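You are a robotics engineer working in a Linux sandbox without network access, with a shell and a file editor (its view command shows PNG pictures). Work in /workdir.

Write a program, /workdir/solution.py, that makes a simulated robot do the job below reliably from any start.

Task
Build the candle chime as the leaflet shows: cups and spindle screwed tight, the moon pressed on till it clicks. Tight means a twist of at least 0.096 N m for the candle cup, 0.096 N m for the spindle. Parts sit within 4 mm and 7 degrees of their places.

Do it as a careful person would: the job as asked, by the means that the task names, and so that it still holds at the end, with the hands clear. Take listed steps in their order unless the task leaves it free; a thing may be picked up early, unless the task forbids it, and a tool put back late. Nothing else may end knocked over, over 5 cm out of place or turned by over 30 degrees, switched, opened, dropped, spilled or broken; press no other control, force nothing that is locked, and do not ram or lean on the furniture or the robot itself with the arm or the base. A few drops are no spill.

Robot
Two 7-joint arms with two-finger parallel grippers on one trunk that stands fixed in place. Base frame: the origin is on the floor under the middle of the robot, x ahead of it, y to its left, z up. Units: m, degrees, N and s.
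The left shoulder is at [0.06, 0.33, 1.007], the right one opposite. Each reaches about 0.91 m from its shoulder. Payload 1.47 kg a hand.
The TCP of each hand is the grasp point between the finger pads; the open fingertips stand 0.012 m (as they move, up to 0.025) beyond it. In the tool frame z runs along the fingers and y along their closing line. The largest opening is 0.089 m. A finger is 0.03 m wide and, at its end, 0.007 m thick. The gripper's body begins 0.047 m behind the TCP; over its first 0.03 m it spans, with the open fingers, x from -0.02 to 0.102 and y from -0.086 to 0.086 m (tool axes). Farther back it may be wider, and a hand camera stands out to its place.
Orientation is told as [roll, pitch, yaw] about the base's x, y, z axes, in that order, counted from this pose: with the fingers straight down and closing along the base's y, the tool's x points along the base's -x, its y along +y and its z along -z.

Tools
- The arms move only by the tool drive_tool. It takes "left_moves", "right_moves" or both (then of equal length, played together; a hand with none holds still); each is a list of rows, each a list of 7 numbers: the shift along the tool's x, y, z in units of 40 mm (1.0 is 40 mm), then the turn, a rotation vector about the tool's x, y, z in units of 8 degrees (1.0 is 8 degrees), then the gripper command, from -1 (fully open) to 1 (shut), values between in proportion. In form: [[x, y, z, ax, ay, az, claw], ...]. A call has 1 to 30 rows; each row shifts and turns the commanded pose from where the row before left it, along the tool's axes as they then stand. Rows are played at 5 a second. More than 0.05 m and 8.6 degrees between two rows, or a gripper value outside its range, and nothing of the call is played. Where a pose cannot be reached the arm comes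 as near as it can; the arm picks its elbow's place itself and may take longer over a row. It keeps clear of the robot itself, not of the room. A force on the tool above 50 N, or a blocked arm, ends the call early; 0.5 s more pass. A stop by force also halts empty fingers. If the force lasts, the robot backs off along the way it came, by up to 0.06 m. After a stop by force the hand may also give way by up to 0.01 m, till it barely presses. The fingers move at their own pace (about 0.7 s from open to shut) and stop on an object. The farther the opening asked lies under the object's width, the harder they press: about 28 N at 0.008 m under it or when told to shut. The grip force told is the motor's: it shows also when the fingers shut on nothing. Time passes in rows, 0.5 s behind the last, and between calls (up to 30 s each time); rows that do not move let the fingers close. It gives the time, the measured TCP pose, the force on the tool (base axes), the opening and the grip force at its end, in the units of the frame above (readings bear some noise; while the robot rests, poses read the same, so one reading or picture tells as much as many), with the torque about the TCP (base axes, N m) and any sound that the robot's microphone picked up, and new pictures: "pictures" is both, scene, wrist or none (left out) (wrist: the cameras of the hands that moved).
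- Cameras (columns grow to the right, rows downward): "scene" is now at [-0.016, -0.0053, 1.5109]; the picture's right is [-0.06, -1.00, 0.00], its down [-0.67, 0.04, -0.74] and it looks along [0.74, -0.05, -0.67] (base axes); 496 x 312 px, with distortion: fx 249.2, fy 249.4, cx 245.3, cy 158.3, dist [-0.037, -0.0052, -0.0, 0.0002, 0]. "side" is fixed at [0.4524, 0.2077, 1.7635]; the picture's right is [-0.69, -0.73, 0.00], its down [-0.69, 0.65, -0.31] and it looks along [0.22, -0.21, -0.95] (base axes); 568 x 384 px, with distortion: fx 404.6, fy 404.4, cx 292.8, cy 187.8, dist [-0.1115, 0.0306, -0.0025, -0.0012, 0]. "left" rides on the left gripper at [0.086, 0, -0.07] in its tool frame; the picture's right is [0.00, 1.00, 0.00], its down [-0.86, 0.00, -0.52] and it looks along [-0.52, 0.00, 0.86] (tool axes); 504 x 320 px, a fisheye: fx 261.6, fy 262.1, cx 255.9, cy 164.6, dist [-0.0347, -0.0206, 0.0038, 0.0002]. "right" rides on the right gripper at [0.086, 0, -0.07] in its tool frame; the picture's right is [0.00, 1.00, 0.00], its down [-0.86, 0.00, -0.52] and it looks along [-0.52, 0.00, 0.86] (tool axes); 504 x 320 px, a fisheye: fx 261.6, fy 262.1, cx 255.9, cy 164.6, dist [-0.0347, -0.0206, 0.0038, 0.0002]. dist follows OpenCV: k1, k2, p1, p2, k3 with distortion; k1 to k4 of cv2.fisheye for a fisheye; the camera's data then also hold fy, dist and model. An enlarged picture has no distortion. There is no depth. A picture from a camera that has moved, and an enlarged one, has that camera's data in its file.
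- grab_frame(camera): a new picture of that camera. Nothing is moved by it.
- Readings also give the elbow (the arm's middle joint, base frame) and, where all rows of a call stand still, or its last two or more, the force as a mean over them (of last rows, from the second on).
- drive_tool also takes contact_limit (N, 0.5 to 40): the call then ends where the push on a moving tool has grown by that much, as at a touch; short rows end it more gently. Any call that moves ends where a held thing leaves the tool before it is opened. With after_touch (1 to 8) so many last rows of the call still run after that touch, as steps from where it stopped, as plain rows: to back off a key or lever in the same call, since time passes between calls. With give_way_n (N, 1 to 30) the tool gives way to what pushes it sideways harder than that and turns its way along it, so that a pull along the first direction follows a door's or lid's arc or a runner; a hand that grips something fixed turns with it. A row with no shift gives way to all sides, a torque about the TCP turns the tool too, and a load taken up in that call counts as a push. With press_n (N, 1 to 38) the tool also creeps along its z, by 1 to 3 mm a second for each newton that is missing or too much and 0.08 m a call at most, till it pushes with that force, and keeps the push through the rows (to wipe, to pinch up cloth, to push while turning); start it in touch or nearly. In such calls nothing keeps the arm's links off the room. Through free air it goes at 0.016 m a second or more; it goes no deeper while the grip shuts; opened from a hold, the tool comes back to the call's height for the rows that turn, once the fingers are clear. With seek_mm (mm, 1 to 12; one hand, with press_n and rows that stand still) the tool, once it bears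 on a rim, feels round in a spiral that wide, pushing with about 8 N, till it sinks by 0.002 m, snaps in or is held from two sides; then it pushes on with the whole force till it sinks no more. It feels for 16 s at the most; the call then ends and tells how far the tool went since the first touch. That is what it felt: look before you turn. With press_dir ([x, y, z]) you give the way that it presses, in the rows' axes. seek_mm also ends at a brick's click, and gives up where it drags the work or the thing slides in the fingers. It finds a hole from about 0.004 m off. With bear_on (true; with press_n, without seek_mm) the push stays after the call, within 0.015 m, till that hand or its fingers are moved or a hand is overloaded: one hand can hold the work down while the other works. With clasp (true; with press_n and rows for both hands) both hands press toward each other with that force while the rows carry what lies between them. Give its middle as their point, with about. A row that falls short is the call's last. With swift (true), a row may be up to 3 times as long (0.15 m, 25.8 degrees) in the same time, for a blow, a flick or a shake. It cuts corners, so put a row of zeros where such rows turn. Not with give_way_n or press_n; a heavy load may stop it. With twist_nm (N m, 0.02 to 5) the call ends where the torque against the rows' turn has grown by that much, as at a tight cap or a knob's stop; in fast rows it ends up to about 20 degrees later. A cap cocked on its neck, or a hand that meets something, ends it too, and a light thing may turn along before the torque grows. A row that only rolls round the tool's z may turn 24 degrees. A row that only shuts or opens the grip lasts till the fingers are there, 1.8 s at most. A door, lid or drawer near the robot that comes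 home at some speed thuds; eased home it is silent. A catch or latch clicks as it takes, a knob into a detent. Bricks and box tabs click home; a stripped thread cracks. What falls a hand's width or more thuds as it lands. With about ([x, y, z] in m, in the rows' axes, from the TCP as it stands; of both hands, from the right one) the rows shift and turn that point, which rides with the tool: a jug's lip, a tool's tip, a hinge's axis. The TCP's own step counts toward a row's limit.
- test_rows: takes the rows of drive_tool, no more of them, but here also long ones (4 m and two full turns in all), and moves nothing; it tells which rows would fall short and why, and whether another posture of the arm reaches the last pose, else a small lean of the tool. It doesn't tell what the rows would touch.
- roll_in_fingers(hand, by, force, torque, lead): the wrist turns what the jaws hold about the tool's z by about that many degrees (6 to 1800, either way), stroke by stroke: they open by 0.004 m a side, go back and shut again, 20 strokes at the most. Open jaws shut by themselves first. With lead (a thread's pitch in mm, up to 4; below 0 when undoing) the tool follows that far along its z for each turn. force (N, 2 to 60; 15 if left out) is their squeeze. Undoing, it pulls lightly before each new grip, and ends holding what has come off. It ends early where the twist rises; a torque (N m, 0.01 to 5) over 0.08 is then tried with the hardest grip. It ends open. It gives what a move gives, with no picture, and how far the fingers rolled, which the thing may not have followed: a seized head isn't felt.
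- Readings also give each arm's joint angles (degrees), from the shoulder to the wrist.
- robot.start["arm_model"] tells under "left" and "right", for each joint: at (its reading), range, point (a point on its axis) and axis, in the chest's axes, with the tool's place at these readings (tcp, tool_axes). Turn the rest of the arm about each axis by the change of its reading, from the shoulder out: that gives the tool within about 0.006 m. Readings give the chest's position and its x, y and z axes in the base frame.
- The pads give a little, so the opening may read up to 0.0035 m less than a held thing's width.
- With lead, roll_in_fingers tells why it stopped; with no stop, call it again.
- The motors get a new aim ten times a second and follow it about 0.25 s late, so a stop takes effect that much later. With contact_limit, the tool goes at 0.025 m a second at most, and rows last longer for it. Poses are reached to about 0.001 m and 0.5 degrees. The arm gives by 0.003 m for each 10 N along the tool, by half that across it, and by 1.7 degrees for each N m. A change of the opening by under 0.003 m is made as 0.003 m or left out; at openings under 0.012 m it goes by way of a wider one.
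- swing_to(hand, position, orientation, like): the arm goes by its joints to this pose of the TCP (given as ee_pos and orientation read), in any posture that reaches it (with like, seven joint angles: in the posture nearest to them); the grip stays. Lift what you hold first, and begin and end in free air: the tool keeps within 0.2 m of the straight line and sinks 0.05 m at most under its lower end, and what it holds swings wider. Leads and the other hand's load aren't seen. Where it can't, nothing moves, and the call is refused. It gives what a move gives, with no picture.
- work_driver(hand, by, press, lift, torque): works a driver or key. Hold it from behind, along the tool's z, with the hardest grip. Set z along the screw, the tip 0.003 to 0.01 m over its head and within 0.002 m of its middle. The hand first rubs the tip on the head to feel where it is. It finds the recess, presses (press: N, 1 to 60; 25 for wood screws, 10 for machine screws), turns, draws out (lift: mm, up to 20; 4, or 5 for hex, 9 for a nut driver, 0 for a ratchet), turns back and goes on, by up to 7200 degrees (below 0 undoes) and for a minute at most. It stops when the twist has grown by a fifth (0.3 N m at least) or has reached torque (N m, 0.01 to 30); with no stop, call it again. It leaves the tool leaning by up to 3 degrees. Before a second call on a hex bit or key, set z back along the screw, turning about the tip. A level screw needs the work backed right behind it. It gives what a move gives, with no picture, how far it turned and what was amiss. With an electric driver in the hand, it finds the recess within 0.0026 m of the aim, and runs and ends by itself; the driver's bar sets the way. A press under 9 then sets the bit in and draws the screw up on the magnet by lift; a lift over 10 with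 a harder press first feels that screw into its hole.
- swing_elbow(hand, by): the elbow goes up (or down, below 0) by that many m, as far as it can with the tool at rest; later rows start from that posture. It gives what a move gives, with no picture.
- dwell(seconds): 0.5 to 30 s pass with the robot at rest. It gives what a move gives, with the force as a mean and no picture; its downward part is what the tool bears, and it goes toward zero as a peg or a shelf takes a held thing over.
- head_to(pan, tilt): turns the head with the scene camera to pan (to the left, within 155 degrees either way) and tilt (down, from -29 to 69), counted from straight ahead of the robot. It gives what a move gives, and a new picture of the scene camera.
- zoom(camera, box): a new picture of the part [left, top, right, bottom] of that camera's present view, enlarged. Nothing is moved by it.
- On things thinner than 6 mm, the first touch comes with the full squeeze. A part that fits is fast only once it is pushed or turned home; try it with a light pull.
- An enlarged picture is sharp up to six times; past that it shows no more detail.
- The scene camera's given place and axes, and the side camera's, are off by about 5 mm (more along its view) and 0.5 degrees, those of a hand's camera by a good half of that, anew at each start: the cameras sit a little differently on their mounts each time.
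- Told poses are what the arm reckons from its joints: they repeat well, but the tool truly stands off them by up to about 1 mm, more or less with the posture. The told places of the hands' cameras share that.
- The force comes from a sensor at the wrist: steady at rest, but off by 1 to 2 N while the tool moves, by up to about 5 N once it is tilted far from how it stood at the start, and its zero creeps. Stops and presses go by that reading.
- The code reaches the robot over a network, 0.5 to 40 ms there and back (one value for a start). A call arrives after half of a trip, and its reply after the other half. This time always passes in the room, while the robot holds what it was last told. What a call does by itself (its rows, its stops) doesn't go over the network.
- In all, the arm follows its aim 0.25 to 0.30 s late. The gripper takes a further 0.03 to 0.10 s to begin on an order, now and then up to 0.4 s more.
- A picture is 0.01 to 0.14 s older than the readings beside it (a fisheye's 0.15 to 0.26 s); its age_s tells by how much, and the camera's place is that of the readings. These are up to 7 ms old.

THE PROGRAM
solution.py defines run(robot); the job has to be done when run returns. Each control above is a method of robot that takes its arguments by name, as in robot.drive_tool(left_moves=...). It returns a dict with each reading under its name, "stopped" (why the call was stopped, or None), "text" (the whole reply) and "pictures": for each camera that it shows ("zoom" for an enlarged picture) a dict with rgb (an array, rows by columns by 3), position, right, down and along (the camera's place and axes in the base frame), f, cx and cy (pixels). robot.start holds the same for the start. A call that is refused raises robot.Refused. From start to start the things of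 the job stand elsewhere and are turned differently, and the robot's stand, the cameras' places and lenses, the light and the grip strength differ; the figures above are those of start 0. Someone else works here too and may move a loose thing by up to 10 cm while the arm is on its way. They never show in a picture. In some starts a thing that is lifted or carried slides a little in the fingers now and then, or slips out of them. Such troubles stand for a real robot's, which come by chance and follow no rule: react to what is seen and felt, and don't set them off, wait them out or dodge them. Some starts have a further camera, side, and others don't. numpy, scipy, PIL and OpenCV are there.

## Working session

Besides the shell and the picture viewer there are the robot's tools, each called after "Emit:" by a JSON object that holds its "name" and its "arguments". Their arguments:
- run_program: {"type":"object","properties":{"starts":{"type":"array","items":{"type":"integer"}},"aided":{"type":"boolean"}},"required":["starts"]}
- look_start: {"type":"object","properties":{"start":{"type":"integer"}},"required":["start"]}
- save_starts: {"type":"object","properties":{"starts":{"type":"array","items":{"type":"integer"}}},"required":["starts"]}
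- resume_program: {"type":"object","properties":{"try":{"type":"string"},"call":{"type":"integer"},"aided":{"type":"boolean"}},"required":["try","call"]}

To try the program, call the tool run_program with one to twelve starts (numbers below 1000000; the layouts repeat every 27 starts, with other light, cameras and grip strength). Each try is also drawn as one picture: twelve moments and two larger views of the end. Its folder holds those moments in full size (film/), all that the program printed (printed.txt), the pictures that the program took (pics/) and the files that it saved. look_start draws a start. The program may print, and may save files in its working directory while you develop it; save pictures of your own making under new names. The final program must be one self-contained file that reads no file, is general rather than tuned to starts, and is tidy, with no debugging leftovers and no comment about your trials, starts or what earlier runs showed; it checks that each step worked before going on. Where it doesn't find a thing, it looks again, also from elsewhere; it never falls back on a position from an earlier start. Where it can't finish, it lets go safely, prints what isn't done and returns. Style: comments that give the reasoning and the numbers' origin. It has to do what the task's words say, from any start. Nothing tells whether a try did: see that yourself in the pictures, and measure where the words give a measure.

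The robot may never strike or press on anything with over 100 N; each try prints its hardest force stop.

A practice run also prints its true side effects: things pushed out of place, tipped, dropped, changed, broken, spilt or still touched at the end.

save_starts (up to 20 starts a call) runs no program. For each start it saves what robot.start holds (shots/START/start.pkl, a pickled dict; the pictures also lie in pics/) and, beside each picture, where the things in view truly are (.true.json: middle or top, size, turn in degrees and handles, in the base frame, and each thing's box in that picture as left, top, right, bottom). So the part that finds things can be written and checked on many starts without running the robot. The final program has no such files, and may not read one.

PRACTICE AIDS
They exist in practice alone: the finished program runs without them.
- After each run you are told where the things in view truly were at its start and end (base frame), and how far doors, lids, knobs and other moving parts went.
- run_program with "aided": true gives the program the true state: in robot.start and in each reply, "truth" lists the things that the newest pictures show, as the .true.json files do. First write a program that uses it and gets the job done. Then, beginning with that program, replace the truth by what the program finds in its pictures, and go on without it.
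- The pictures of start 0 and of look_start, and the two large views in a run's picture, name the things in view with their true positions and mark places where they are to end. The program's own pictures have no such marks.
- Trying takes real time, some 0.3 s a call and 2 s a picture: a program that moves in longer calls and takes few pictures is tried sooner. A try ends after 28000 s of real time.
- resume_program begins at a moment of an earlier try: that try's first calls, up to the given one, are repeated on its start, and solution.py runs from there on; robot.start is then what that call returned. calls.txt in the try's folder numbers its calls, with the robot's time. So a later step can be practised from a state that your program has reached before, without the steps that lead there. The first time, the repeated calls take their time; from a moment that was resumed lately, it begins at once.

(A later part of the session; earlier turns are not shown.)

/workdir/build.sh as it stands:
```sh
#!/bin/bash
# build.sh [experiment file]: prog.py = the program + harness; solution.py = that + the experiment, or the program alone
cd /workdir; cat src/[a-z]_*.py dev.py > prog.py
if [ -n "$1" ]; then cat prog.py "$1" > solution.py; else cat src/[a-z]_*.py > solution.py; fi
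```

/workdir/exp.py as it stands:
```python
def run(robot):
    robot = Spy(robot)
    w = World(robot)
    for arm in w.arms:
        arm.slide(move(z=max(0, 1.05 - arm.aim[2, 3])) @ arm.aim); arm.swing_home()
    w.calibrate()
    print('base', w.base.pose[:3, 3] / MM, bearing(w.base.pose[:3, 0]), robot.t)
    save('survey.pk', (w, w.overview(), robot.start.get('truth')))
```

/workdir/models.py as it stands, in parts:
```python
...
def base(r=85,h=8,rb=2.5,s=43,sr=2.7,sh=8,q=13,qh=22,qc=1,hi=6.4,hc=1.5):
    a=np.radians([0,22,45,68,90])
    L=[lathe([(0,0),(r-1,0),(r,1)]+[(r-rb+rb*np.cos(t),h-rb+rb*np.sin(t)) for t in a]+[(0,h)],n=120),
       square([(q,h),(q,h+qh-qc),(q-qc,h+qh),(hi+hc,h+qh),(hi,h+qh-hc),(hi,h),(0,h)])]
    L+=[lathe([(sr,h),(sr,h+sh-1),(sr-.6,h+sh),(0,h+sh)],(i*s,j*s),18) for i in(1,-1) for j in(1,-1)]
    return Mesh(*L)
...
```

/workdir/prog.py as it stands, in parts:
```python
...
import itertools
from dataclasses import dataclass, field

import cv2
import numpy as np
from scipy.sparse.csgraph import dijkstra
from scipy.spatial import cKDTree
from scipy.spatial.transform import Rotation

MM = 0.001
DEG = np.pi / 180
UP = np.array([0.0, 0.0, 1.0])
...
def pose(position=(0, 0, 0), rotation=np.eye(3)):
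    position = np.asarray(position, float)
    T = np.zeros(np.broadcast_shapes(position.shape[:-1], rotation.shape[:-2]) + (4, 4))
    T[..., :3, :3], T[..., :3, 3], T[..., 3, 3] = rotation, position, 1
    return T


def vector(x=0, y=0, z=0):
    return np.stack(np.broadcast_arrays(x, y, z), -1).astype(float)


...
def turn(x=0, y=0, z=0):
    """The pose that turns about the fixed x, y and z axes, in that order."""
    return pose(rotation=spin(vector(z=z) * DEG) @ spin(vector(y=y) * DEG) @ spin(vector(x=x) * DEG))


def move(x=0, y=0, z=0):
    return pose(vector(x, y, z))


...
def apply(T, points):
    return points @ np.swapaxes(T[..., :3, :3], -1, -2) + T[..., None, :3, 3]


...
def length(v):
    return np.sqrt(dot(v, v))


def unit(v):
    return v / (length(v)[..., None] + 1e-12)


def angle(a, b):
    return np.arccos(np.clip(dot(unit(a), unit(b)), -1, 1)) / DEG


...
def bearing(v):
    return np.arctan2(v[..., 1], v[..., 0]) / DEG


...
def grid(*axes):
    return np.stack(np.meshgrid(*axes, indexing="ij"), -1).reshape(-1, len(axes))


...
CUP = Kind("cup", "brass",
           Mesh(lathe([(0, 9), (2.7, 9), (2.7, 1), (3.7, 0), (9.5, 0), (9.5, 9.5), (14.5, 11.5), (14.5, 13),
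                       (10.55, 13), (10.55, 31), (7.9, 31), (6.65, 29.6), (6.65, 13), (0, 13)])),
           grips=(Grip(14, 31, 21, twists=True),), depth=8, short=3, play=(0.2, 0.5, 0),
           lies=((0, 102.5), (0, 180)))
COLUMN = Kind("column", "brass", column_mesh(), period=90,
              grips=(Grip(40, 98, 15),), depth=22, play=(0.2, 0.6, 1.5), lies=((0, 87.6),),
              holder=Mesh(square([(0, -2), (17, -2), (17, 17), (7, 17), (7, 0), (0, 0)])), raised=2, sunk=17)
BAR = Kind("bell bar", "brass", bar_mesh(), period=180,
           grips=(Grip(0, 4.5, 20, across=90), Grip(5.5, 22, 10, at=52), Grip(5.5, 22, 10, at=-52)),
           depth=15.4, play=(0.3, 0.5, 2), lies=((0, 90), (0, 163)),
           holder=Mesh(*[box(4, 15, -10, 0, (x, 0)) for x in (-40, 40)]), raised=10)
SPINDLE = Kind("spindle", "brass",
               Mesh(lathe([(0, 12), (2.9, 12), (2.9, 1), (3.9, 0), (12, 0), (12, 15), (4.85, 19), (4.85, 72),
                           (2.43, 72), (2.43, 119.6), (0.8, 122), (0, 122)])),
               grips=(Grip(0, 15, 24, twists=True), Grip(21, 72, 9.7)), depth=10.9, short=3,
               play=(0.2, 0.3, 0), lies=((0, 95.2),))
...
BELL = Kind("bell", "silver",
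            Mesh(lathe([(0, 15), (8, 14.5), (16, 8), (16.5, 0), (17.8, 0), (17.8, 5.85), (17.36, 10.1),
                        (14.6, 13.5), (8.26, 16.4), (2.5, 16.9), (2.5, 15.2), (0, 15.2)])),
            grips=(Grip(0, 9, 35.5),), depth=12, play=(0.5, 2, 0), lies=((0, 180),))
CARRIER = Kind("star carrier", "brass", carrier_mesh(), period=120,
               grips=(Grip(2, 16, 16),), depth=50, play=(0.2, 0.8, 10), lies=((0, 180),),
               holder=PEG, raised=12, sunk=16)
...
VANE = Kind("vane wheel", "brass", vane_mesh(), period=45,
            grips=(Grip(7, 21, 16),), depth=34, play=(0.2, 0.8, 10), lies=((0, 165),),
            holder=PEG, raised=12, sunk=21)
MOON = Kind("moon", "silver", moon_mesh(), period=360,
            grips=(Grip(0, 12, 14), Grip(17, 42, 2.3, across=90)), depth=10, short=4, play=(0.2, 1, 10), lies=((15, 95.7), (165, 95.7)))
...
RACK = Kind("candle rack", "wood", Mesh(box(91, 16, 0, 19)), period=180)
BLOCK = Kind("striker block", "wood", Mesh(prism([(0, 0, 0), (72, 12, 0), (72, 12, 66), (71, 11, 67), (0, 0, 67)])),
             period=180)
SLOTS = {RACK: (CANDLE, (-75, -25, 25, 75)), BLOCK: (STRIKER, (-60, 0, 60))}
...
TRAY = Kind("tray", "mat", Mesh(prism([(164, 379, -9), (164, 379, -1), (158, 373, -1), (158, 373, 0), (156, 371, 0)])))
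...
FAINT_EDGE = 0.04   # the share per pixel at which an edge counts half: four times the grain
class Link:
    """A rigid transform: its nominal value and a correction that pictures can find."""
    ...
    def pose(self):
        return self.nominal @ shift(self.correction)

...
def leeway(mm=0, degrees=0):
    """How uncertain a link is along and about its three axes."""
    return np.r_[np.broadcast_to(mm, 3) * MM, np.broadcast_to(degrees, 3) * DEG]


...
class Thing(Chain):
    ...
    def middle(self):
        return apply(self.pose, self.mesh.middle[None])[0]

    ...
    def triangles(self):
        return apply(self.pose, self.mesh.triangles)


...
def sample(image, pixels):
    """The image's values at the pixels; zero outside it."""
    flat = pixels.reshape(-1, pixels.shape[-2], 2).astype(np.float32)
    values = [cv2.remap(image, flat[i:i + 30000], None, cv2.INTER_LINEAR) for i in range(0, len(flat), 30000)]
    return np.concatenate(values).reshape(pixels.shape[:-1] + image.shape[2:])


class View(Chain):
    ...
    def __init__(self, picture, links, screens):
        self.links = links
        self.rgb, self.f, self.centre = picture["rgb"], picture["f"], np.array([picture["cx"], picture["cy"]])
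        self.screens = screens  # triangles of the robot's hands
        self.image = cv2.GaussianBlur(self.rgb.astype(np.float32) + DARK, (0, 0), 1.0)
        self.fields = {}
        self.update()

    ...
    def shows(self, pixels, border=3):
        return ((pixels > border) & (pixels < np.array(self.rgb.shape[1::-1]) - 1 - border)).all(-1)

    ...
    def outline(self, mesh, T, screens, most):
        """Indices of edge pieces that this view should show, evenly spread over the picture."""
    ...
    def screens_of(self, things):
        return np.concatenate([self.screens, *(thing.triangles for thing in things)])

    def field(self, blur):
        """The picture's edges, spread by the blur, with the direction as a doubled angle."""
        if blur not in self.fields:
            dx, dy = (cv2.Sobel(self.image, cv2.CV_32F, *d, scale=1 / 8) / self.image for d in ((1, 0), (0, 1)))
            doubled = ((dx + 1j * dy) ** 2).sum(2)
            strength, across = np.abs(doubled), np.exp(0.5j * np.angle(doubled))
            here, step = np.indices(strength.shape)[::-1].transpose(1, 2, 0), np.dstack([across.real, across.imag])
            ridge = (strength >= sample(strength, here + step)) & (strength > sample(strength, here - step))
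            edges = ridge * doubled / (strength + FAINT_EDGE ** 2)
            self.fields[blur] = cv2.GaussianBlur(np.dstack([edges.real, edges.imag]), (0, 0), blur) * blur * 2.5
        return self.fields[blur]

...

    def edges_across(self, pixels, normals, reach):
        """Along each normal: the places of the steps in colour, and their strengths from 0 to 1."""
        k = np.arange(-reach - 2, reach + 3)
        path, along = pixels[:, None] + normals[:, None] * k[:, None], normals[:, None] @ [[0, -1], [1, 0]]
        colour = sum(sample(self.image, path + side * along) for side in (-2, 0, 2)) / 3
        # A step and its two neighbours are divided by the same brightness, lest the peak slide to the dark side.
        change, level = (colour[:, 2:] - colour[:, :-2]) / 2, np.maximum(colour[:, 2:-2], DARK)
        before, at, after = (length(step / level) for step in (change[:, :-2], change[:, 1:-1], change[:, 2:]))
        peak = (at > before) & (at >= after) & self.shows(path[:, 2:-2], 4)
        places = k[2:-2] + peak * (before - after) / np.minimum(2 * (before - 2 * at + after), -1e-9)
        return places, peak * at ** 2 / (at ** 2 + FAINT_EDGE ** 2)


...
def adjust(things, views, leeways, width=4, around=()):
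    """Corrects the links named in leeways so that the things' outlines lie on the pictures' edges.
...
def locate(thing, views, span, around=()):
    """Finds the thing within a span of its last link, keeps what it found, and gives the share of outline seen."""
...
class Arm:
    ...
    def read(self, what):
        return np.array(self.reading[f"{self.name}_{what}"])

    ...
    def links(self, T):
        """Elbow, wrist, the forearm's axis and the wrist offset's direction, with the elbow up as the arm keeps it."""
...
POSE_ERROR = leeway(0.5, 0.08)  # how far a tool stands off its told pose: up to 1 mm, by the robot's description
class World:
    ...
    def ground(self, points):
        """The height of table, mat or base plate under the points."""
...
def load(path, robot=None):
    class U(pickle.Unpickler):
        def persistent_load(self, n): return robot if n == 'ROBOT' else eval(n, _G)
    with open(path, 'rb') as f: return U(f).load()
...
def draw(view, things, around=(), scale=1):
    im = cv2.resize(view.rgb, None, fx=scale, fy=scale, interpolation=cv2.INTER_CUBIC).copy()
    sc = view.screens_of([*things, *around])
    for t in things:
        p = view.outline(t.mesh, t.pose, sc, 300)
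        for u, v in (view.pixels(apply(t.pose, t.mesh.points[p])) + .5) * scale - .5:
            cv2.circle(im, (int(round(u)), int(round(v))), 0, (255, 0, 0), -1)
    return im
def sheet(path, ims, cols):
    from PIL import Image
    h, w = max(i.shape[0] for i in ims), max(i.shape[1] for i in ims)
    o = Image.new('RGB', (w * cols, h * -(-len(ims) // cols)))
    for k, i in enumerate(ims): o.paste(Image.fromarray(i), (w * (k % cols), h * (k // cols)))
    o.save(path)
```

Emit:
{"name": "run_program", "arguments": {"starts": [54,55,59,63], "aided": true}}

```text
start 54: the program ran to its end; ended at 58 s after 38 calls; force stops 0; side effects: none; picture: runs/017_start54/film.png
truly, at the start (base frame, m): chime candle middle [0.587, 0.29, 0.798], turned -90.0 degrees; chime candle middle [0.637, 0.29, 0.798], turned -90.0 degrees; chime candle middle [0.687, 0.29, 0.798], turned -90.0 degrees; chime candle middle [0.737, 0.29, 0.798], turned -90.0 degrees; chime column middle [0.667, 0.22, 0.819], turned -90.0 degrees; bell bar middle [0.837, -0.04, 0.776], turned -90.0 degrees; dome bell middle [0.742, 0.109, 0.757], turned -17.0 degrees; dome bell middle [0.513, -0.139, 0.748], turned 46.0 degrees; star carrier middle [0.782, -0.255, 0.769], turned -90.0 degrees; star striker middle [0.582, -0.375, 0.8], turned -105.0 degrees; star striker middle [0.642, -0.375, 0.8], turned -85.0 degrees; star striker middle [0.702, -0.375, 0.8], turned -65.0 degrees; vane wheel middle [0.792, 0.2, 0.771], turned -90.0 degrees; candle cup middle [0.6, 0.361, 0.755], turned 58.0 degrees; candle cup middle [0.526, 0.143, 0.755], turned -19.0 degrees; candle cup middle [0.748, -0.374, 0.764], turned 23.0 degrees
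truly, at the end (base frame, m): chime candle middle [0.587, 0.29, 0.798], turned -90.0 degrees; chime candle middle [0.637, 0.29, 0.798], turned -90.0 degrees; chime candle middle [0.687, 0.29, 0.798], turned -90.0 degrees; chime candle middle [0.737, 0.29, 0.798], turned -90.0 degrees; chime column middle [0.667, 0.22, 0.819], turned -90.0 degrees; bell bar middle [0.837, -0.04, 0.776], turned -90.0 degrees; dome bell middle [0.742, 0.109, 0.757], turned -17.0 degrees; dome bell middle [0.513, -0.139, 0.748], turned 46.0 degrees; star carrier middle [0.782, -0.255, 0.769], turned -90.0 degrees; star striker middle [0.582, -0.375, 0.8], turned -105.0 degrees; star striker middle [0.642, -0.375, 0.8], turned -85.0 degrees; star striker middle [0.702, -0.375, 0.8], turned -65.0 degrees; vane wheel middle [0.792, 0.2, 0.771], turned -90.0 degrees; candle cup middle [0.6, 0.361, 0.755], turned 58.0 degrees; candle cup middle [0.526, 0.143, 0.755], turned -19.0 degrees; candle cup middle [0.748, -0.374, 0.764], turned 23.0 degrees
base [691.94 -39.06 749.32] 0.1269769492519299 42.2

start 55: the program ran to its end; ended at 58 s after 37 calls; force stops 0; side effects: none; picture: runs/017_start55/film.png
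truly, at the start (base frame, m): chime candle middle [0.587, 0.29, 0.798], turned -90.0 degrees; chime candle middle [0.637, 0.29, 0.798], turned -90.0 degrees; chime candle middle [0.687, 0.29, 0.798], turned -90.0 degrees; chime candle middle [0.737, 0.29, 0.798], turned -90.0 degrees; chime column middle [0.667, 0.22, 0.819], turned -90.0 degrees; bell bar middle [0.837, -0.04, 0.776], turned -90.0 degrees; dome bell middle [0.576, 0.14, 0.757], turned 57.0 degrees; dome bell middle [0.524, -0.114, 0.754], turned 9.0 degrees; star carrier middle [0.782, -0.255, 0.769], turned -90.0 degrees; star striker middle [0.582, -0.375, 0.8], turned -105.0 degrees; star striker middle [0.642, -0.375, 0.8], turned -85.0 degrees; star striker middle [0.702, -0.375, 0.8], turned -65.0 degrees; vane wheel middle [0.792, 0.2, 0.771], turned -90.0 degrees; candle cup middle [0.823, 0.29, 0.764], turned 131.0 degrees; candle cup middle [0.637, -0.182, 0.764], turned 176.0 degrees; candle cup middle [0.563, -0.165, 0.764], turned -111.0 degrees
truly, at the end (base frame, m): chime candle middle [0.587, 0.29, 0.798], turned -90.0 degrees; chime candle middle [0.637, 0.29, 0.798], turned -90.0 degrees; chime candle middle [0.687, 0.29, 0.798], turned -90.0 degrees; chime candle middle [0.737, 0.29, 0.798], turned -90.0 degrees; chime column middle [0.667, 0.22, 0.819], turned -90.0 degrees; bell bar middle [0.837, -0.04, 0.776], turned -90.0 degrees; dome bell middle [0.576, 0.14, 0.757], turned 57.0 degrees; dome bell middle [0.524, -0.114, 0.754], turned 9.0 degrees; star carrier middle [0.782, -0.255, 0.769], turned -90.0 degrees; star striker middle [0.582, -0.375, 0.8], turned -105.0 degrees; star striker middle [0.642, -0.375, 0.8], turned -85.0 degrees; star striker middle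 [0.702, -0.375, 0.8], turned -65.0 degrees; vane wheel middle [0.792, 0.2, 0.771], turned -90.0 degrees; candle cup middle [0.823, 0.29, 0.764], turned 131.0 degrees; candle cup middle [0.637, -0.182, 0.764], turned 176.0 degrees; candle cup middle [0.563, -0.165, 0.764], turned -111.0 degrees
base [692.37 -40.49 748.08] -0.004677440731383378 42.1

start 59: the program ran to its end; ended at 59 s after 38 calls; force stops 0; side effects: none; picture: runs/017_start59/film.png
truly, at the start (base frame, m): chime candle middle [0.587, 0.29, 0.798], turned -90.0 degrees; chime candle middle [0.637, 0.29, 0.798], turned -90.0 degrees; chime candle middle [0.687, 0.29, 0.798], turned -90.0 degrees; chime candle middle [0.737, 0.29, 0.798], turned -90.0 degrees; chime column middle [0.667, 0.22, 0.819], turned -90.0 degrees; bell bar middle [0.837, -0.04, 0.776], turned -90.0 degrees; dome bell middle [0.593, 0.091, 0.757], turned -132.0 degrees; dome bell middle [0.528, 0.104, 0.755], turned -102.0 degrees; star carrier middle [0.782, -0.255, 0.769], turned -90.0 degrees; star striker middle [0.582, -0.375, 0.8], turned -105.0 degrees; star striker middle [0.642, -0.375, 0.8], turned -85.0 degrees; star striker middle [0.702, -0.375, 0.8], turned -65.0 degrees; vane wheel middle [0.792, 0.2, 0.771], turned -90.0 degrees; candle cup middle [0.648, 0.337, 0.764], turned -98.0 degrees; candle cup middle [0.673, 0.165, 0.764], turned -165.0 degrees; candle cup middle [0.671, -0.199, 0.764], turned 45.0 degrees
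truly, at the end (base frame, m): chime candle middle [0.587, 0.29, 0.798], turned -90.0 degrees; chime candle middle [0.637, 0.29, 0.798], turned -90.0 degrees; chime candle middle [0.687, 0.29, 0.798], turned -90.0 degrees; chime candle middle [0.737, 0.29, 0.798], turned -90.0 degrees; chime column middle [0.667, 0.22, 0.819], turned -90.0 degrees; bell bar middle [0.837, -0.04, 0.776], turned -90.0 degrees; dome bell middle [0.593, 0.091, 0.757], turned -132.0 degrees; dome bell middle [0.528, 0.104, 0.755], turned -102.0 degrees; star carrier middle [0.782, -0.255, 0.769], turned -90.0 degrees; star striker middle [0.582, -0.375, 0.8], turned -105.0 degrees; star striker middle [0.642, -0.375, 0.8], turned -85.0 degrees; star striker middle [0.702, -0.375, 0.8], turned -65.0 degrees; vane wheel middle [0.792, 0.2, 0.771], turned -90.0 degrees; candle cup middle [0.648, 0.337, 0.764], turned -98.0 degrees; candle cup middle [0.673, 0.165, 0.764], turned -165.0 degrees; candle cup middle [0.671, -0.199, 0.764], turned 45.0 degrees
base [691.87 -40.52 748.75] -0.314024115531226 44.6

start 63: the program ran to its end; ended at 60 s after 37 calls; force stops 0; side effects: none; picture: runs/017_start63/film.png
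truly, at the start (base frame, m): chime candle middle [0.587, 0.19, 0.798], turned -90.0 degrees; chime candle middle [0.637, 0.19, 0.798], turned -90.0 degrees; chime candle middle [0.687, 0.19, 0.798], turned -90.0 degrees; chime candle middle [0.737, 0.19, 0.798], turned -90.0 degrees; chime column middle [0.667, 0.12, 0.819], turned -90.0 degrees; bell bar middle [0.837, -0.14, 0.776], turned -90.0 degrees; dome bell middle [0.569, -0.003, 0.757], turned 122.0 degrees; dome bell middle [0.524, -0.267, 0.754], turned -43.0 degrees; star carrier middle [0.782, -0.355, 0.769], turned -90.0 degrees; star striker middle [0.582, -0.475, 0.8], turned -105.0 degrees; star striker middle [0.642, -0.475, 0.8], turned -85.0 degrees; star striker middle [0.702, -0.475, 0.8], turned -65.0 degrees; vane wheel middle [0.792, 0.1, 0.771], turned -90.0 degrees; candle cup middle [0.659, 0.293, 0.755], turned 24.0 degrees; candle cup middle [0.705, 0.052, 0.764], turned -134.0 degrees; candle cup middle [0.66, -0.345, 0.764], turned -96.0 degrees
truly, at the end (base frame, m): chime candle middle [0.587, 0.19, 0.798], turned -90.0 degrees; chime candle middle [0.637, 0.19, 0.798], turned -90.0 degrees; chime candle middle [0.687, 0.19, 0.798], turned -90.0 degrees; chime candle middle [0.737, 0.19, 0.798], turned -90.0 degrees; chime column middle [0.667, 0.12, 0.819], turned -90.0 degrees; bell bar middle [0.837, -0.14, 0.776], turned -90.0 degrees; dome bell middle [0.569, -0.003, 0.757], turned 122.0 degrees; dome bell middle [0.524, -0.267, 0.754], turned -43.0 degrees; star carrier middle [0.782, -0.355, 0.769], turned -90.0 degrees; star striker middle [0.582, -0.475, 0.8], turned -105.0 degrees; star striker middle [0.642, -0.475, 0.8], turned -85.0 degrees; star striker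 middle [0.702, -0.475, 0.8], turned -65.0 degrees; vane wheel middle [0.792, 0.1, 0.771], turned -90.0 degrees; candle cup middle [0.659, 0.293, 0.755], turned 24.0 degrees; candle cup middle [0.705, 0.052, 0.764], turned -134.0 degrees; candle cup middle [0.66, -0.345, 0.764], turned -96.0 degrees
base [ 691.42 -139.54  749.12] 0.03505679865829514 45.0
```

```bash
cd /workdir; cat > v9.py <<'EOF'
from prog import *
w,views,tr=load('runs/017_start55/survey.pk')
print([ (v.rgb.shape, round(v.f), (v.eye/MM).round()) for v in views])
sheet('pics/m.png',[v.rgb for v in views[3:]]+[v.rgb for v in views[:3]],4)
print(tr[:2])
EOF
python v9.py
```

```text
[((312, 496, 3), 842, array([ -23.,   -0., 1491.])), ((312, 496, 3), 845, array([ -23.,   -0., 1491.])), ((312, 496, 3), 839, array([ -23.,   -0., 1491.])), ((504, 504, 3), 423, array([ 682.,  312., 1171.])), ((504, 504, 3), 404, array([ 681.,   79., 1167.])), ((504, 504, 3), 412, array([ 684., -390., 1169.])), ((504, 504, 3), 428, array([ 684., -159., 1168.]))]
[{'name': 'chime candle', 'centre': [0.587, 0.29, 0.798], 'size': [0.012, 0.012, 0.095], 'yaw': -90.0, 'tilt': 0, 'foot_top_z': [0.751, 0.846]}, {'name': 'chime candle', 'centre': [0.637, 0.29, 0.798], 'size': [0.012, 0.012, 0.095], 'yaw': -90.0, 'tilt': 0, 'foot_top_z': [0.751, 0.846]}]
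```

View /workdir/pics/m.png

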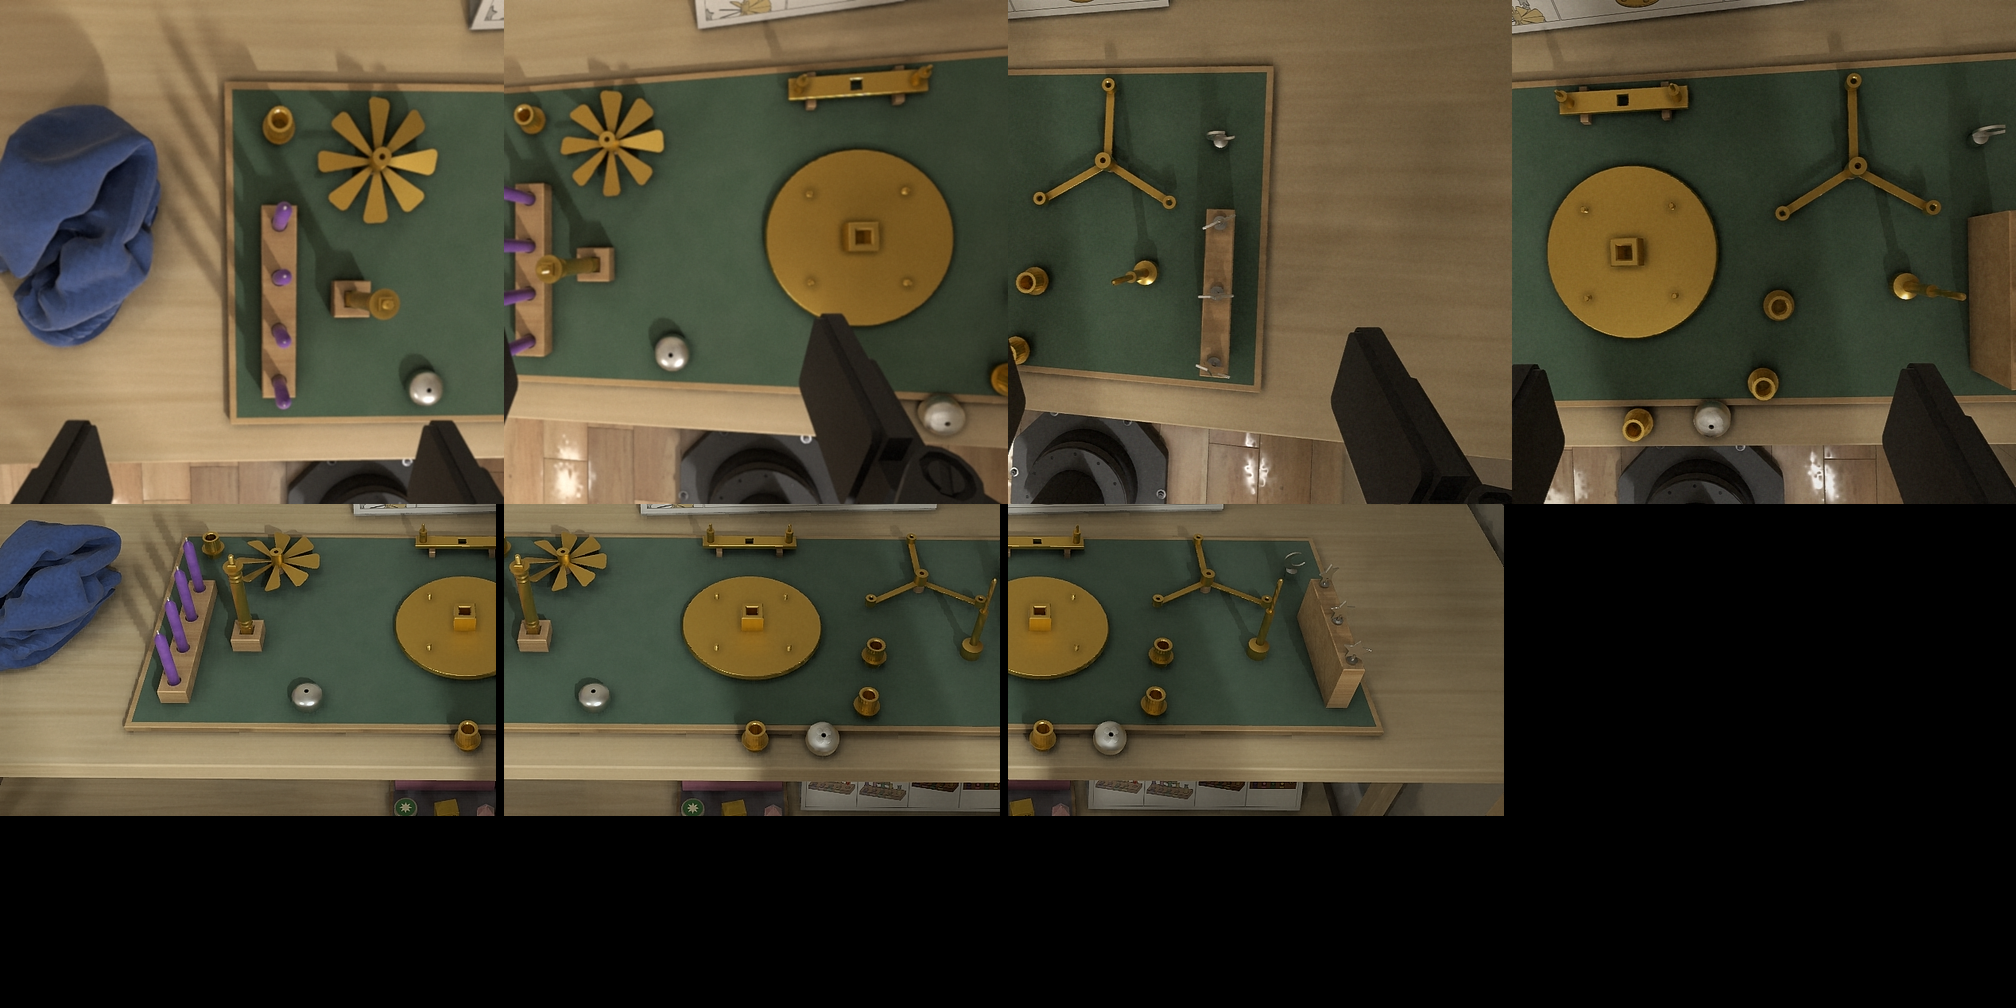

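```bash
cd /workdir; cat > d1.py <<'EOF'
from prog import *
import glob,time
ims=[]
for f in sorted(glob.glob('runs/01[67]*/survey.pk')):
    w,views,tr=load(f); t0=time.time()
    tray=Thing(TRAY,[Link(pose(w.base.pose[:3,3]))])
    sh=locate(tray,views[3:],leeway((120,120,0),(0,0,5)),[w.base])
    r=adjust([tray,w.base],views,{tray.links[0]:leeway((3,3,0),(0,0,.5)),w.head.mount:leeway(10,1),**{v.links[0]:POSE_ERROR for v in views[3:]}},width=8)
    print(f[5:16],round(sh,2),np.array(r)[:,0],tray.pose[:3,3]/MM,bearing(tray.pose[:3,0]).round(2),w.head.mount.correction/leeway(1,1),round(time.time()-t0,1))
    if '55' in f: ims=[draw(v,[tray,w.base]) for v in views[3:]+views[:3]]
sheet('pics/m.png',ims,4)
EOF
python d1.py
```

```text
016_start27 0.85 [0.82 0.77] [701.26 -40.23 745.9 ] -0.19 [-8.16 -4.57 -3.48 -0.23  0.46  0.46] 0.7
016_start28 0.8 [0.8  0.76] [701.92 -39.77 746.98] 0.1 [  0.13 -15.6   -9.93  -0.87  -0.01   0.25] 0.7
016_start29 0.82 [0.81 0.78] [701.82  10.24 746.65] 0.07 [ 1.86  0.67 -2.09  0.03 -0.08 -0.07] 0.7
016_start31 0.86 [0.83 0.78] [702.02 -39.45 747.33] 0.1 [ 0.51  2.34 -3.65  0.16 -0.    0.79] 0.7
016_start32 0.83 [0.81 0.77] [701.79 -39.43 745.84] 0.12 [ -6.2  -11.38  -6.02  -0.58   0.35   0.99] 0.7
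016_start33 0.85 [0.82 0.78] [702.05 -40.27 746.89] -0.07 [  5.77 -13.19  -9.19  -0.77  -0.32  -0.26] 0.7
016_start34 0.81 [0.81 0.76] [701.37  10.25 746.74] -0.18 [16.58 -8.19 -5.35 -0.44 -0.88 -1.06] 0.7
016_start35 0.87 [0.84 0.76] [ 701.98 -140.47  746.77] 0.04 [  2.58 -13.69  -7.82  -0.76  -0.17   0.04] 0.7
016_start36 0.79 [0.81 0.76] [ 701.93 -139.19  748.57] 0.32 [-15.49  -6.19   0.42  -0.14   0.86   1.37] 0.8
016_start38 0.72 [0.82 0.77] [701.92 -39.42 747.05] 0.09 [ 5.7   6.51  0.12  0.41 -0.3   0.87] 0.7
016_start39 0.85 [0.83 0.78] [702.15  10.3  747.46] 0.26 [-2.03 -1.75 -1.38 -0.09  0.12  0.57] 0.8
016_start40 0.78 [0.84 0.78] [ 701.91 -139.11  747.69] 0.18 [ 2.6  -2.65 -3.84 -0.13 -0.15  0.1 ] 0.8
017_start54 0.78 [0.81 0.76] [701.9  -39.41 749.32] 0.04 [-7.28 -0.66 -1.07  0.01  0.42  0.81] 0.8
017_start55 0.85 [0.8  0.78] [702.06 -40.22 748.08] -0.09 [-1.24 -8.61 -5.88 -0.5   0.07 -0.36] 0.8
017_start59 0.82 [0.81 0.76] [701.68 -40.25 748.75] -0.15 [-2.71  0.29 -1.52  0.02  0.17  0.33] 0.8
017_start63 0.81 [0.8  0.76] [ 701.33 -139.32  749.12] 0.2 [-0.17 -2.17 -2.1  -0.04  0.01  0.56] 0.8
```

```bash
cd /workdir; python - <<'EOF'
s=open('src/c_vision.py').read()
a=s.index('    def field(self, blur):'); b=s.index('    def edges_across')
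s=s[:a]+'''    @cached_property
    def edges(self):
        """The picture's edges as thin lines, with their direction as a doubled angle."""
        dx, dy = (cv2.Sobel(self.image, cv2.CV_32F, *d, scale=1 / 8) / self.image for d in ((1, 0), (0, 1)))
        doubled = ((dx + 1j * dy) ** 2).sum(2)
        strength, across = np.abs(doubled), np.exp(0.5j * np.angle(doubled))
        here, step = np.indices(strength.shape)[::-1].transpose(1, 2, 0), np.dstack([across.real, across.imag])
        ridge = (strength >= sample(strength, here + step)) & (strength > sample(strength, here - step))
        return np.dstack([doubled.real, doubled.imag]) * (ridge / (strength + FAINT_EDGE ** 2))[..., None]

    def field(self, blur):
        """The unexplained edges, spread by the blur, and where the picture is still unexplained."""
        if blur not in self.fields:
            spread = cv2.GaussianBlur(self.edges * self.free[..., None], (0, 0), blur) * blur * 2.5
            self.fields[blur] = np.dstack([spread, self.free]).astype(np.float32)
        return self.fields[blur]

    def explain(self, triangles):
        """Blanks these triangles, and 3 pixels round them for the blur of their edges."""
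        covered = np.zeros(self.free.shape, np.uint8)
        for corners in self.pixels(triangles[((triangles - self.eye) @ self.axes[:, 2] > 0.01).all(1)]):
            cv2.fillConvexPoly(covered, np.rint(corners).astype(np.int32), 1)
        self.free, self.fields = self.free * (1 - cv2.dilate(covered, np.ones((7, 7), np.uint8))), {}

    def agreement(self, mesh, pieces, T, blur):
        """Per piece, how well the picture has an edge there that runs its way.

        That is 1 at best and about 0 on clutter; a piece that is out of sight counts a little over clutter.
        """
        pixels = self.pixels(apply(T, mesh.points[pieces]))
        x, y = np.moveaxis(unit(self.pixels(apply(T, mesh.points[pieces] + mesh.along[pieces])) - pixels), -1, 0)
        found = sample(self.field(blur), pixels)
        return np.clip((y * y - x * x) * found[..., 0] - 2 * x * y * found[..., 1], -0.3, 1) + 0.1 * (1 - found[..., 2])

'''+s[b:]
s=s.replace("        self.fields = {}\n","        self.free, self.fields = np.ones(self.rgb.shape[:2], np.float32), {}\n")
open('src/c_vision.py','w').write(s)
s=open('src/a_geometry.py').read()
s=s.replace("from dataclasses import dataclass, field\n","from dataclasses import dataclass\nfrom functools import cached_property\n").replace("from scipy.spatial import cKDTree\n","")
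open('src/a_geometry.py','w').write(s)
EOF
cat > src/f_find.py <<'EOF'


# -------------------------------------------------------------------- finding

def rests(kind):
    """The ways that the kind rests on level ground: its pose, the turn after which it looks the same, and if housed."""
    ways = [(np.eye(4), kind.period), *((turn(x=tilt) @ turn(z=spun), kind.period if tilt == 180 else 360)
                                         for spun, tilt in kind.lies)]
    for T, period in ways:
        x, y, _ = apply(T, kind.mesh.middle[None])[0]
        yield move(-x, -y, -apply(T, kind.mesh.skin)[:, 2].min()) @ T, period, False
    if kind.holder:
        yield move(*-kind.mesh.middle[:2], kind.raised * MM), kind.period, True


def slack(thing, mm):
    """A leeway in which no point of the thing moves by much more than so many mm."""
    degrees = min(15, mm * MM / thing.mesh.radius / DEG)
    return leeway(mm, (degrees, degrees, degrees * (thing.kind.period > 0)))


def seek(kind, views, world, known, housed_only=False, keep=6):
    """Candidates for the kind among the pictures' unexplained edges, with their scores, best first."""
    tray = world.tray.pose
    spots = apply(tray, vector(*grid(np.arange(-0.21, 0.19, 0.004), np.arange(-0.5, 0.5, 0.004)).T))
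    spots[:, 2] = world.ground(spots)
    found = []
    for rest, period, housed in rests(kind):
        if housed_only and kind.holder and not housed:
            continue
        middles = spots + apply(rest, kind.mesh.middle[None])[0]
        # Only where every view has unexplained edges near the middle can the thing be.
        busy = np.array([np.where(sample(view.free, view.pixels(middles)[None])[0] > 0.5,
                                  sample(cv2.GaussianBlur(length(view.edges) * view.free, (0, 0), 7), view.pixels(middles)[None])[0], np.nan)
                         for view in views])
        seen = np.isfinite(busy).sum(0)
        busy = np.nansum(busy, 0) / (seen + 0.5)
        some = spots[np.argsort(-busy)[:2500]]
        tiles = np.floor(some[:, :2] / 0.08) @ (1, 100)
        for tile in np.unique(tiles):
            here = some[tiles == tile]
            watching = [view for view in views if view.shows(view.pixels(here.mean(0)), -20)]
            best = (-1, None)
            for yaw in np.arange(0, max(period, 1), min(20, 6 * MM / kind.mesh.radius / DEG)):
                T = turn(z=yaw) @ rest
                scores = [view.agreement(kind.mesh, pieces, pose(here) @ T, 3).mean(1) for view in watching
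                          for pieces in [view.outline(kind.mesh, pose(here.mean(0)) @ T, None, 40)] if len(pieces)]
                scores = np.sum([np.zeros(len(here)), *scores], 0) / (len(scores) + 0.5)
                if scores.max() > best[0]:
                    best = (scores.max(), pose(here[scores.argmax()]) @ T)
            found.append((*best, housed))
    found.sort(key=lambda each: -each[0])
    things = []
    for score, T, housed in found[:keep]:
        thing = Thing(kind, [Link(T)])
        thing.housed = housed
        locate(thing, views, slack(thing, 4), known)
        parts = [view.agreement(kind.mesh, pieces, thing.pose[None], 1)[0] for view in views
                 for pieces in [view.outline(kind.mesh, thing.pose, view.screens_of([thing, *known]), 200)] if len(pieces)]
        things.append((np.concatenate([np.zeros(40), *parts]).mean(), score, thing))
    return sorted(things, key=lambda each: -each[0])
EOF
./build.sh exp.py
cat > d2.py <<'EOF'
from prog import *
import glob,time
for f in sys.argv[1:] if (sys:=__import__('sys')) else []:
    w,views,tr=load(f+'/survey.pk'); t0=time.time()
    w.tray=tray=Thing(TRAY,[Link(pose(w.base.pose[:3,3]))])
    sh=locate(tray,views[3:],leeway((120,120,0),(0,0,5)),[w.base])
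    r=adjust([tray,w.base],views,{tray.links[0]:leeway((3,3,0),(0,0,.5)),w.head.mount:leeway(10,1),**{v.links[0]:POSE_ERROR for v in views[3:]}},width=8)
    known=[w.base]
    for v in views: v.explain(v.screens_of(known))
    for kind in [RACK,BLOCK,VANE,CARRIER,BAR,COLUMN,SPINDLE,CUP,CUP,CUP,CUP,BELL,BELL,MOON]:
        t0=time.time()
        c=seek(kind,views,w,known,True)
        t=c[0][2]; new=[t]
        print(kind.name,round(time.time()-t0,1),(t.middle/MM).round(),angle(t.pose[:3,2],UP).round(),[(round(float(a),2),round(float(b),2),int(length(x.middle-t.middle)/MM)) for a,b,x in c])
        if kind in SLOTS:
            k,xs=SLOTS[kind]; new+=[Thing(k,[Link(t.pose@move(x*MM,0,k.raised*MM))]) for x in xs]
        if t.housed: new.append(Thing(None,[Link(t.pose)],kind.holder))
        known+=new
        for v in views: v.explain(np.concatenate([x.triangles for x in new]))
    sheet('pics/m.png',[draw(v,known) for v in views[3:]+views[:3]],4)
EOF
time python d2.py runs/017_start55
```

```text
candle rack 5.8 [874.   1. 746.] 3.0 [(0.36, 0.5, 0), (0.34, 0.47, 84), (0.3, 0.37, 441), (0.29, 0.37, 462), (0.26, 0.4, 354), (0.21, 0.48, 21)]
striker block 5.3 [ 642. -375.  781.] 1.0 [(0.56, 0.61, 0), (0.56, 0.62, 0), (0.25, 0.27, 333), (0.24, 0.29, 349), (0.23, 0.28, 153), (0.19, 0.29, 285)]
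vane wheel 2.9 [792. 199. 770.] 0.0 [(0.47, 0.47, 0), (0.47, 0.34, 0), (0.11, 0.24, 455), (0.11, 0.21, 265), (0.1, 0.24, 423), (0.09, 0.23, 444)]
star carrier 5.9 [ 752. -239.  769.] 0.0 [(0.62, 0.49, 0), (0.62, 0.51, 0), (0.26, 0.32, 181), (0.22, 0.29, 70), (0.13, 0.25, 103), (0.11, 0.24, 227)]
bell bar 5.1 [ 491. -416.  771.] 2.0 [(0.26, 0.29, 0), (0.25, 0.38, 250), (0.24, 0.33, 259), (0.21, 0.3, 403), (0.2, 0.31, 553), (0.13, 0.29, 737)]
column 4.0 [668. 220. 818.] 1.0 [(0.24, 0.2, 0), (0.17, 0.31, 397), (0.16, 0.18, 94), (0.15, 0.24, 398), (0.1, 0.18, 528), (0.05, 0.21, 572)]
spindle 8.8 [ 652. -300.  809.] 0.0 [(0.54, 0.44, 0), (0.35, 0.53, 230), (0.32, 0.47, 140), (0.3, 0.47, 171), (0.29, 0.39, 342), (0.23, 0.39, 216)]
cup 3.2 [ 563. -165.  764.] 0.0 [(0.58, 0.6, 0), (0.58, 0.5, 0), (0.56, 0.43, 131), (0.46, 0.4, 75), (0.43, 0.55, 6), (0.43, 0.42, 5)]
cup 3.3 [ 637. -182.  764.] 0.0 [(0.64, 0.38, 0), (0.64, 0.64, 0), (0.56, 0.43, 182), (0.46, 0.4, 5), (0.45, 0.54, 5), (0.36, 0.38, 185)]
cup 3.1 [522. -40. 755.] 1.0 [(0.57, 0.43, 0), (0.36, 0.38, 4), (0.27, 0.35, 70), (0.22, 0.36, 70), (0.22, 0.34, 492), (0.16, 0.34, 450)]
cup 3.2 [ 523. -111.  754.] 180.0 [(0.27, 0.35, 0), (0.23, 0.34, 443), (0.22, 0.36, 3), (0.22, 0.29, 500), (0.19, 0.32, 4), (0.16, 0.34, 504)]
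bell 1.8 [576. 140. 756.] 4.0 [(0.27, 0.26, 0), (0.25, 0.37, 6), (0.17, 0.26, 328), (0.15, 0.24, 346), (0.13, 0.24, 301), (0.13, 0.28, 288)]
bell 1.7 [663. 457. 746.] 167.0 [(0.17, 0.26, 0), (0.14, 0.24, 125), (0.14, 0.28, 228), (0.14, 0.23, 116), (0.13, 0.21, 574), (0.13, 0.24, 233)]
moon 5.7 [ 787. -370.  769.] 2.0 [(0.44, 0.45, 0), (0.23, 0.33, 231), (0.19, 0.3, 85), (0.18, 0.3, 100), (0.18, 0.34, 643), (0.15, 0.31, 665)]
real	1m3.109s
user	1m6.417s
sys	0m0.339s
```

```bash
cd /workdir; cat > d3.py <<'EOF'
from prog import *
import glob,time
ims=[]
def chroma(v):
    l=np.log(v.image); return np.dstack([l[...,0]-l[...,1],l[...,1]-l[...,2],l[...,1]])
for f in sorted(glob.glob('runs/01[67]*/survey.pk'))[::2]:
    w,views,tr=load(f)
    w.tray=tray=Thing(TRAY,[Link(pose(w.base.pose[:3,3]))])
    sh=locate(tray,views[3:],leeway((120,120,0),(0,0,5)),[w.base])
    r=adjust([tray,w.base],views,{tray.links[0]:leeway((3,3,0),(0,0,.5)),w.head.mount:leeway(10,1),**{v.links[0]:POSE_ERROR for v in views[3:]}},width=8)
    o=tray.pose[:3,3]
    disc=vector(*grid(np.arange(-1,1.1,.2),np.arange(-1,1.1,.2)).T); disc=disc[length(disc)<1]
    sets={'base':w.base.pose[:3,3]+disc*.07+.008*UP,'mat':o+disc*(.15,.37,0),'table':o+(-.185,0,-.009)+disc*(.012,.4,0),
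      'rack':o+(-.04,.33,.019)+disc*(.08,.013,0),'block':o+(-.06,-.335,.067)+disc*(.06,.009,0),
      'bell':np.concatenate([np.array(t['centre'])+.006*UP+disc*.011 for t in tr if 'dome' in t['name']]),
      'cup':np.concatenate([np.array(t['centre'])+disc*.008 for t in tr if 'cup' in t['name']])}
    for name,vs in (('head',views[:3]),('left',views[3:5]),('right',views[5:])):
        out=''
        for k,p in sets.items():
            c=np.concatenate([sample(chroma(v),v.pixels(p)[None])[0][v.shows(v.pixels(p))] for v in vs])
            out+=f' {k} '+(' '.join('%5.2f'%x for x in np.median(c,0)) if len(c)>10 else ' '*17)
        print(f[14:16],name[0],out)
    if len(ims)<8:
        for v in (views[1],views[4],views[5],views[6]):
            c=chroma(v); ims.append(np.uint8(np.clip(np.dstack([128+c[...,0]*250,c[...,1]*200,(c[...,2]-3.5)*120]),0,255)))
sheet('pics/m.png',ims,4)
EOF
python d3.py
```

```text
27 h  base  0.28  0.73  4.86 mat -0.07  0.22  4.60 table  0.17  0.30  5.04 rack  0.26  0.28  4.86 block  0.25  0.36  4.66 bell  0.09  0.18  5.03 cup  0.29  0.76  4.52
27 l  base  0.25  0.71  4.78 mat -0.12  0.24  4.72 table  0.14  0.28  5.25 rack  0.24  0.34  4.96 block                   bell  0.08  0.17  5.12 cup  0.29  0.77  4.52
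27 r  base  0.26  0.69  4.81 mat -0.10  0.23  4.43 table  0.16  0.26  4.82 rack                   block  0.24  0.34  4.64 bell  0.07  0.11  5.11 cup  0.30  0.69  4.20
29 h  base  0.26  0.71  4.87 mat -0.08  0.20  4.59 table  0.15  0.28  5.01 rack  0.25  0.28  4.85 block  0.23  0.35  4.67 bell  0.08  0.13  5.06 cup  0.26  0.74  4.54
29 l  base  0.28  0.68  4.77 mat -0.09  0.22  4.65 table  0.16  0.25  5.16 rack  0.26  0.32  4.87 block                   bell  0.08  0.11  5.18 cup  0.30  0.73  4.43
29 r  base  0.22  0.69  4.89 mat -0.13  0.23  4.42 table  0.12  0.26  4.90 rack                   block  0.21  0.34  4.64 bell  0.04  0.11  4.99 cup  0.18  0.52  4.05
32 h  base  0.25  0.72  4.83 mat -0.10  0.22  4.56 table  0.14  0.30  4.95 rack  0.24  0.25  4.80 block  0.21  0.35  4.65 bell  0.06  0.17  5.07 cup  0.21  0.73  4.50
32 l  base  0.29  0.69  4.58 mat -0.07  0.24  4.52 table  0.17  0.27  5.04 rack  0.28  0.34  4.74 block                   bell  0.10  0.13  5.08 cup  0.31  0.71  4.31
32 r  base  0.26  0.74  4.91 mat -0.10  0.28  4.48 table  0.17  0.32  4.91 rack                   block  0.25  0.39  4.68 bell                   cup  0.30  0.74  4.30
34 h  base  0.28  0.71  4.79 mat -0.06  0.21  4.51 table  0.18  0.29  4.93 rack  0.27  0.29  4.78 block  0.26  0.35  4.61 bell  0.11  0.17  4.97 cup  0.34  0.76  4.62
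34 l  base  0.28  0.68  4.64 mat -0.09  0.22  4.55 table  0.17  0.27  5.06 rack  0.27  0.33  4.79 block                   bell  0.11  0.15  4.98 cup  0.32  0.71  4.50
34 r  base  0.27  0.74  4.85 mat -0.09  0.27  4.43 table  0.17  0.31  4.80 rack                   block  0.25  0.39  4.68 bell  0.07  0.16  5.16 cup  0.28  0.75  4.47
36 h  base  0.28  0.71  4.92 mat -0.07  0.20  4.66 table  0.17  0.27  5.11 rack  0.32 -0.14  4.76 block  0.25  0.34  4.73 bell  0.10  0.14  5.14 cup  0.25  0.75  4.56
36 l  base  0.24  0.64  4.78 mat -0.13  0.18  4.58 table  0.12  0.20  4.98 rack  0.22  0.27  4.92 block                   bell  0.04  0.06  5.19 cup  0.26  0.70  4.44
36 r  base  0.22  0.68  4.94 mat -0.13  0.20  4.58 table  0.12  0.24  5.11 rack                   block  0.22  0.31  4.74 bell  0.04  0.07  5.24 cup  0.28  0.72  4.35
39 h  base  0.28  0.72  4.86 mat -0.06  0.21  4.58 table  0.17  0.29  5.03 rack  0.27  0.27  4.84 block  0.25  0.35  4.67 bell  0.10  0.16  5.04 cup  0.29  0.76  4.51
39 l  base  0.25  0.68  4.69 mat -0.12  0.22  4.59 table  0.14  0.26  5.11 rack  0.24  0.32  4.78 block                   bell  0.06  0.12  5.06 cup  0.25  0.68  4.27
39 r  base  0.25  0.70  4.93 mat -0.10  0.23  4.44 table  0.14  0.26  5.00 rack                   block  0.23  0.34  4.63 bell  0.06  0.11  5.15 cup  0.29  0.71  4.34
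54 h  base  0.30  0.72  4.93 mat -0.05  0.21  4.67 table  0.19  0.29  5.11 rack  0.29  0.27  4.92 block  0.28  0.35  4.75 bell  0.12  0.16  5.11 cup  0.35  0.79  4.87
54 l  base  0.23  0.67  4.73 mat -0.14  0.20  4.68 table  0.11  0.22  5.20 rack  0.21  0.30  4.91 block                   bell  0.05  0.12  5.00 cup  0.24  0.71  4.65
54 r  base  0.20  0.68  5.00 mat -0.15  0.20  4.60 table  0.10  0.23  5.01 rack                   block  0.19  0.32  4.81 bell  0.01  0.08  5.25 cup  0.24  0.75  4.42
59 h  base  0.24  0.71  4.88 mat -0.10  0.20  4.60 table  0.13  0.28  5.00 rack  0.23  0.25  4.88 block  0.21  0.34  4.70 bell  0.05  0.14  5.14 cup  0.21  0.76  4.57
59 l  base  0.28  0.70  4.75 mat -0.09  0.23  4.62 table  0.17  0.26  5.17 rack  0.27  0.33  4.88 block                   bell  0.09  0.13  5.08 cup  0.31  0.72  4.36
59 r  base  0.26  0.69  4.84 mat -0.10  0.23  4.42 table  0.16  0.27  4.85 rack                   block  0.24  0.34  4.61 bell                   cup  0.29  0.68  4.24
```

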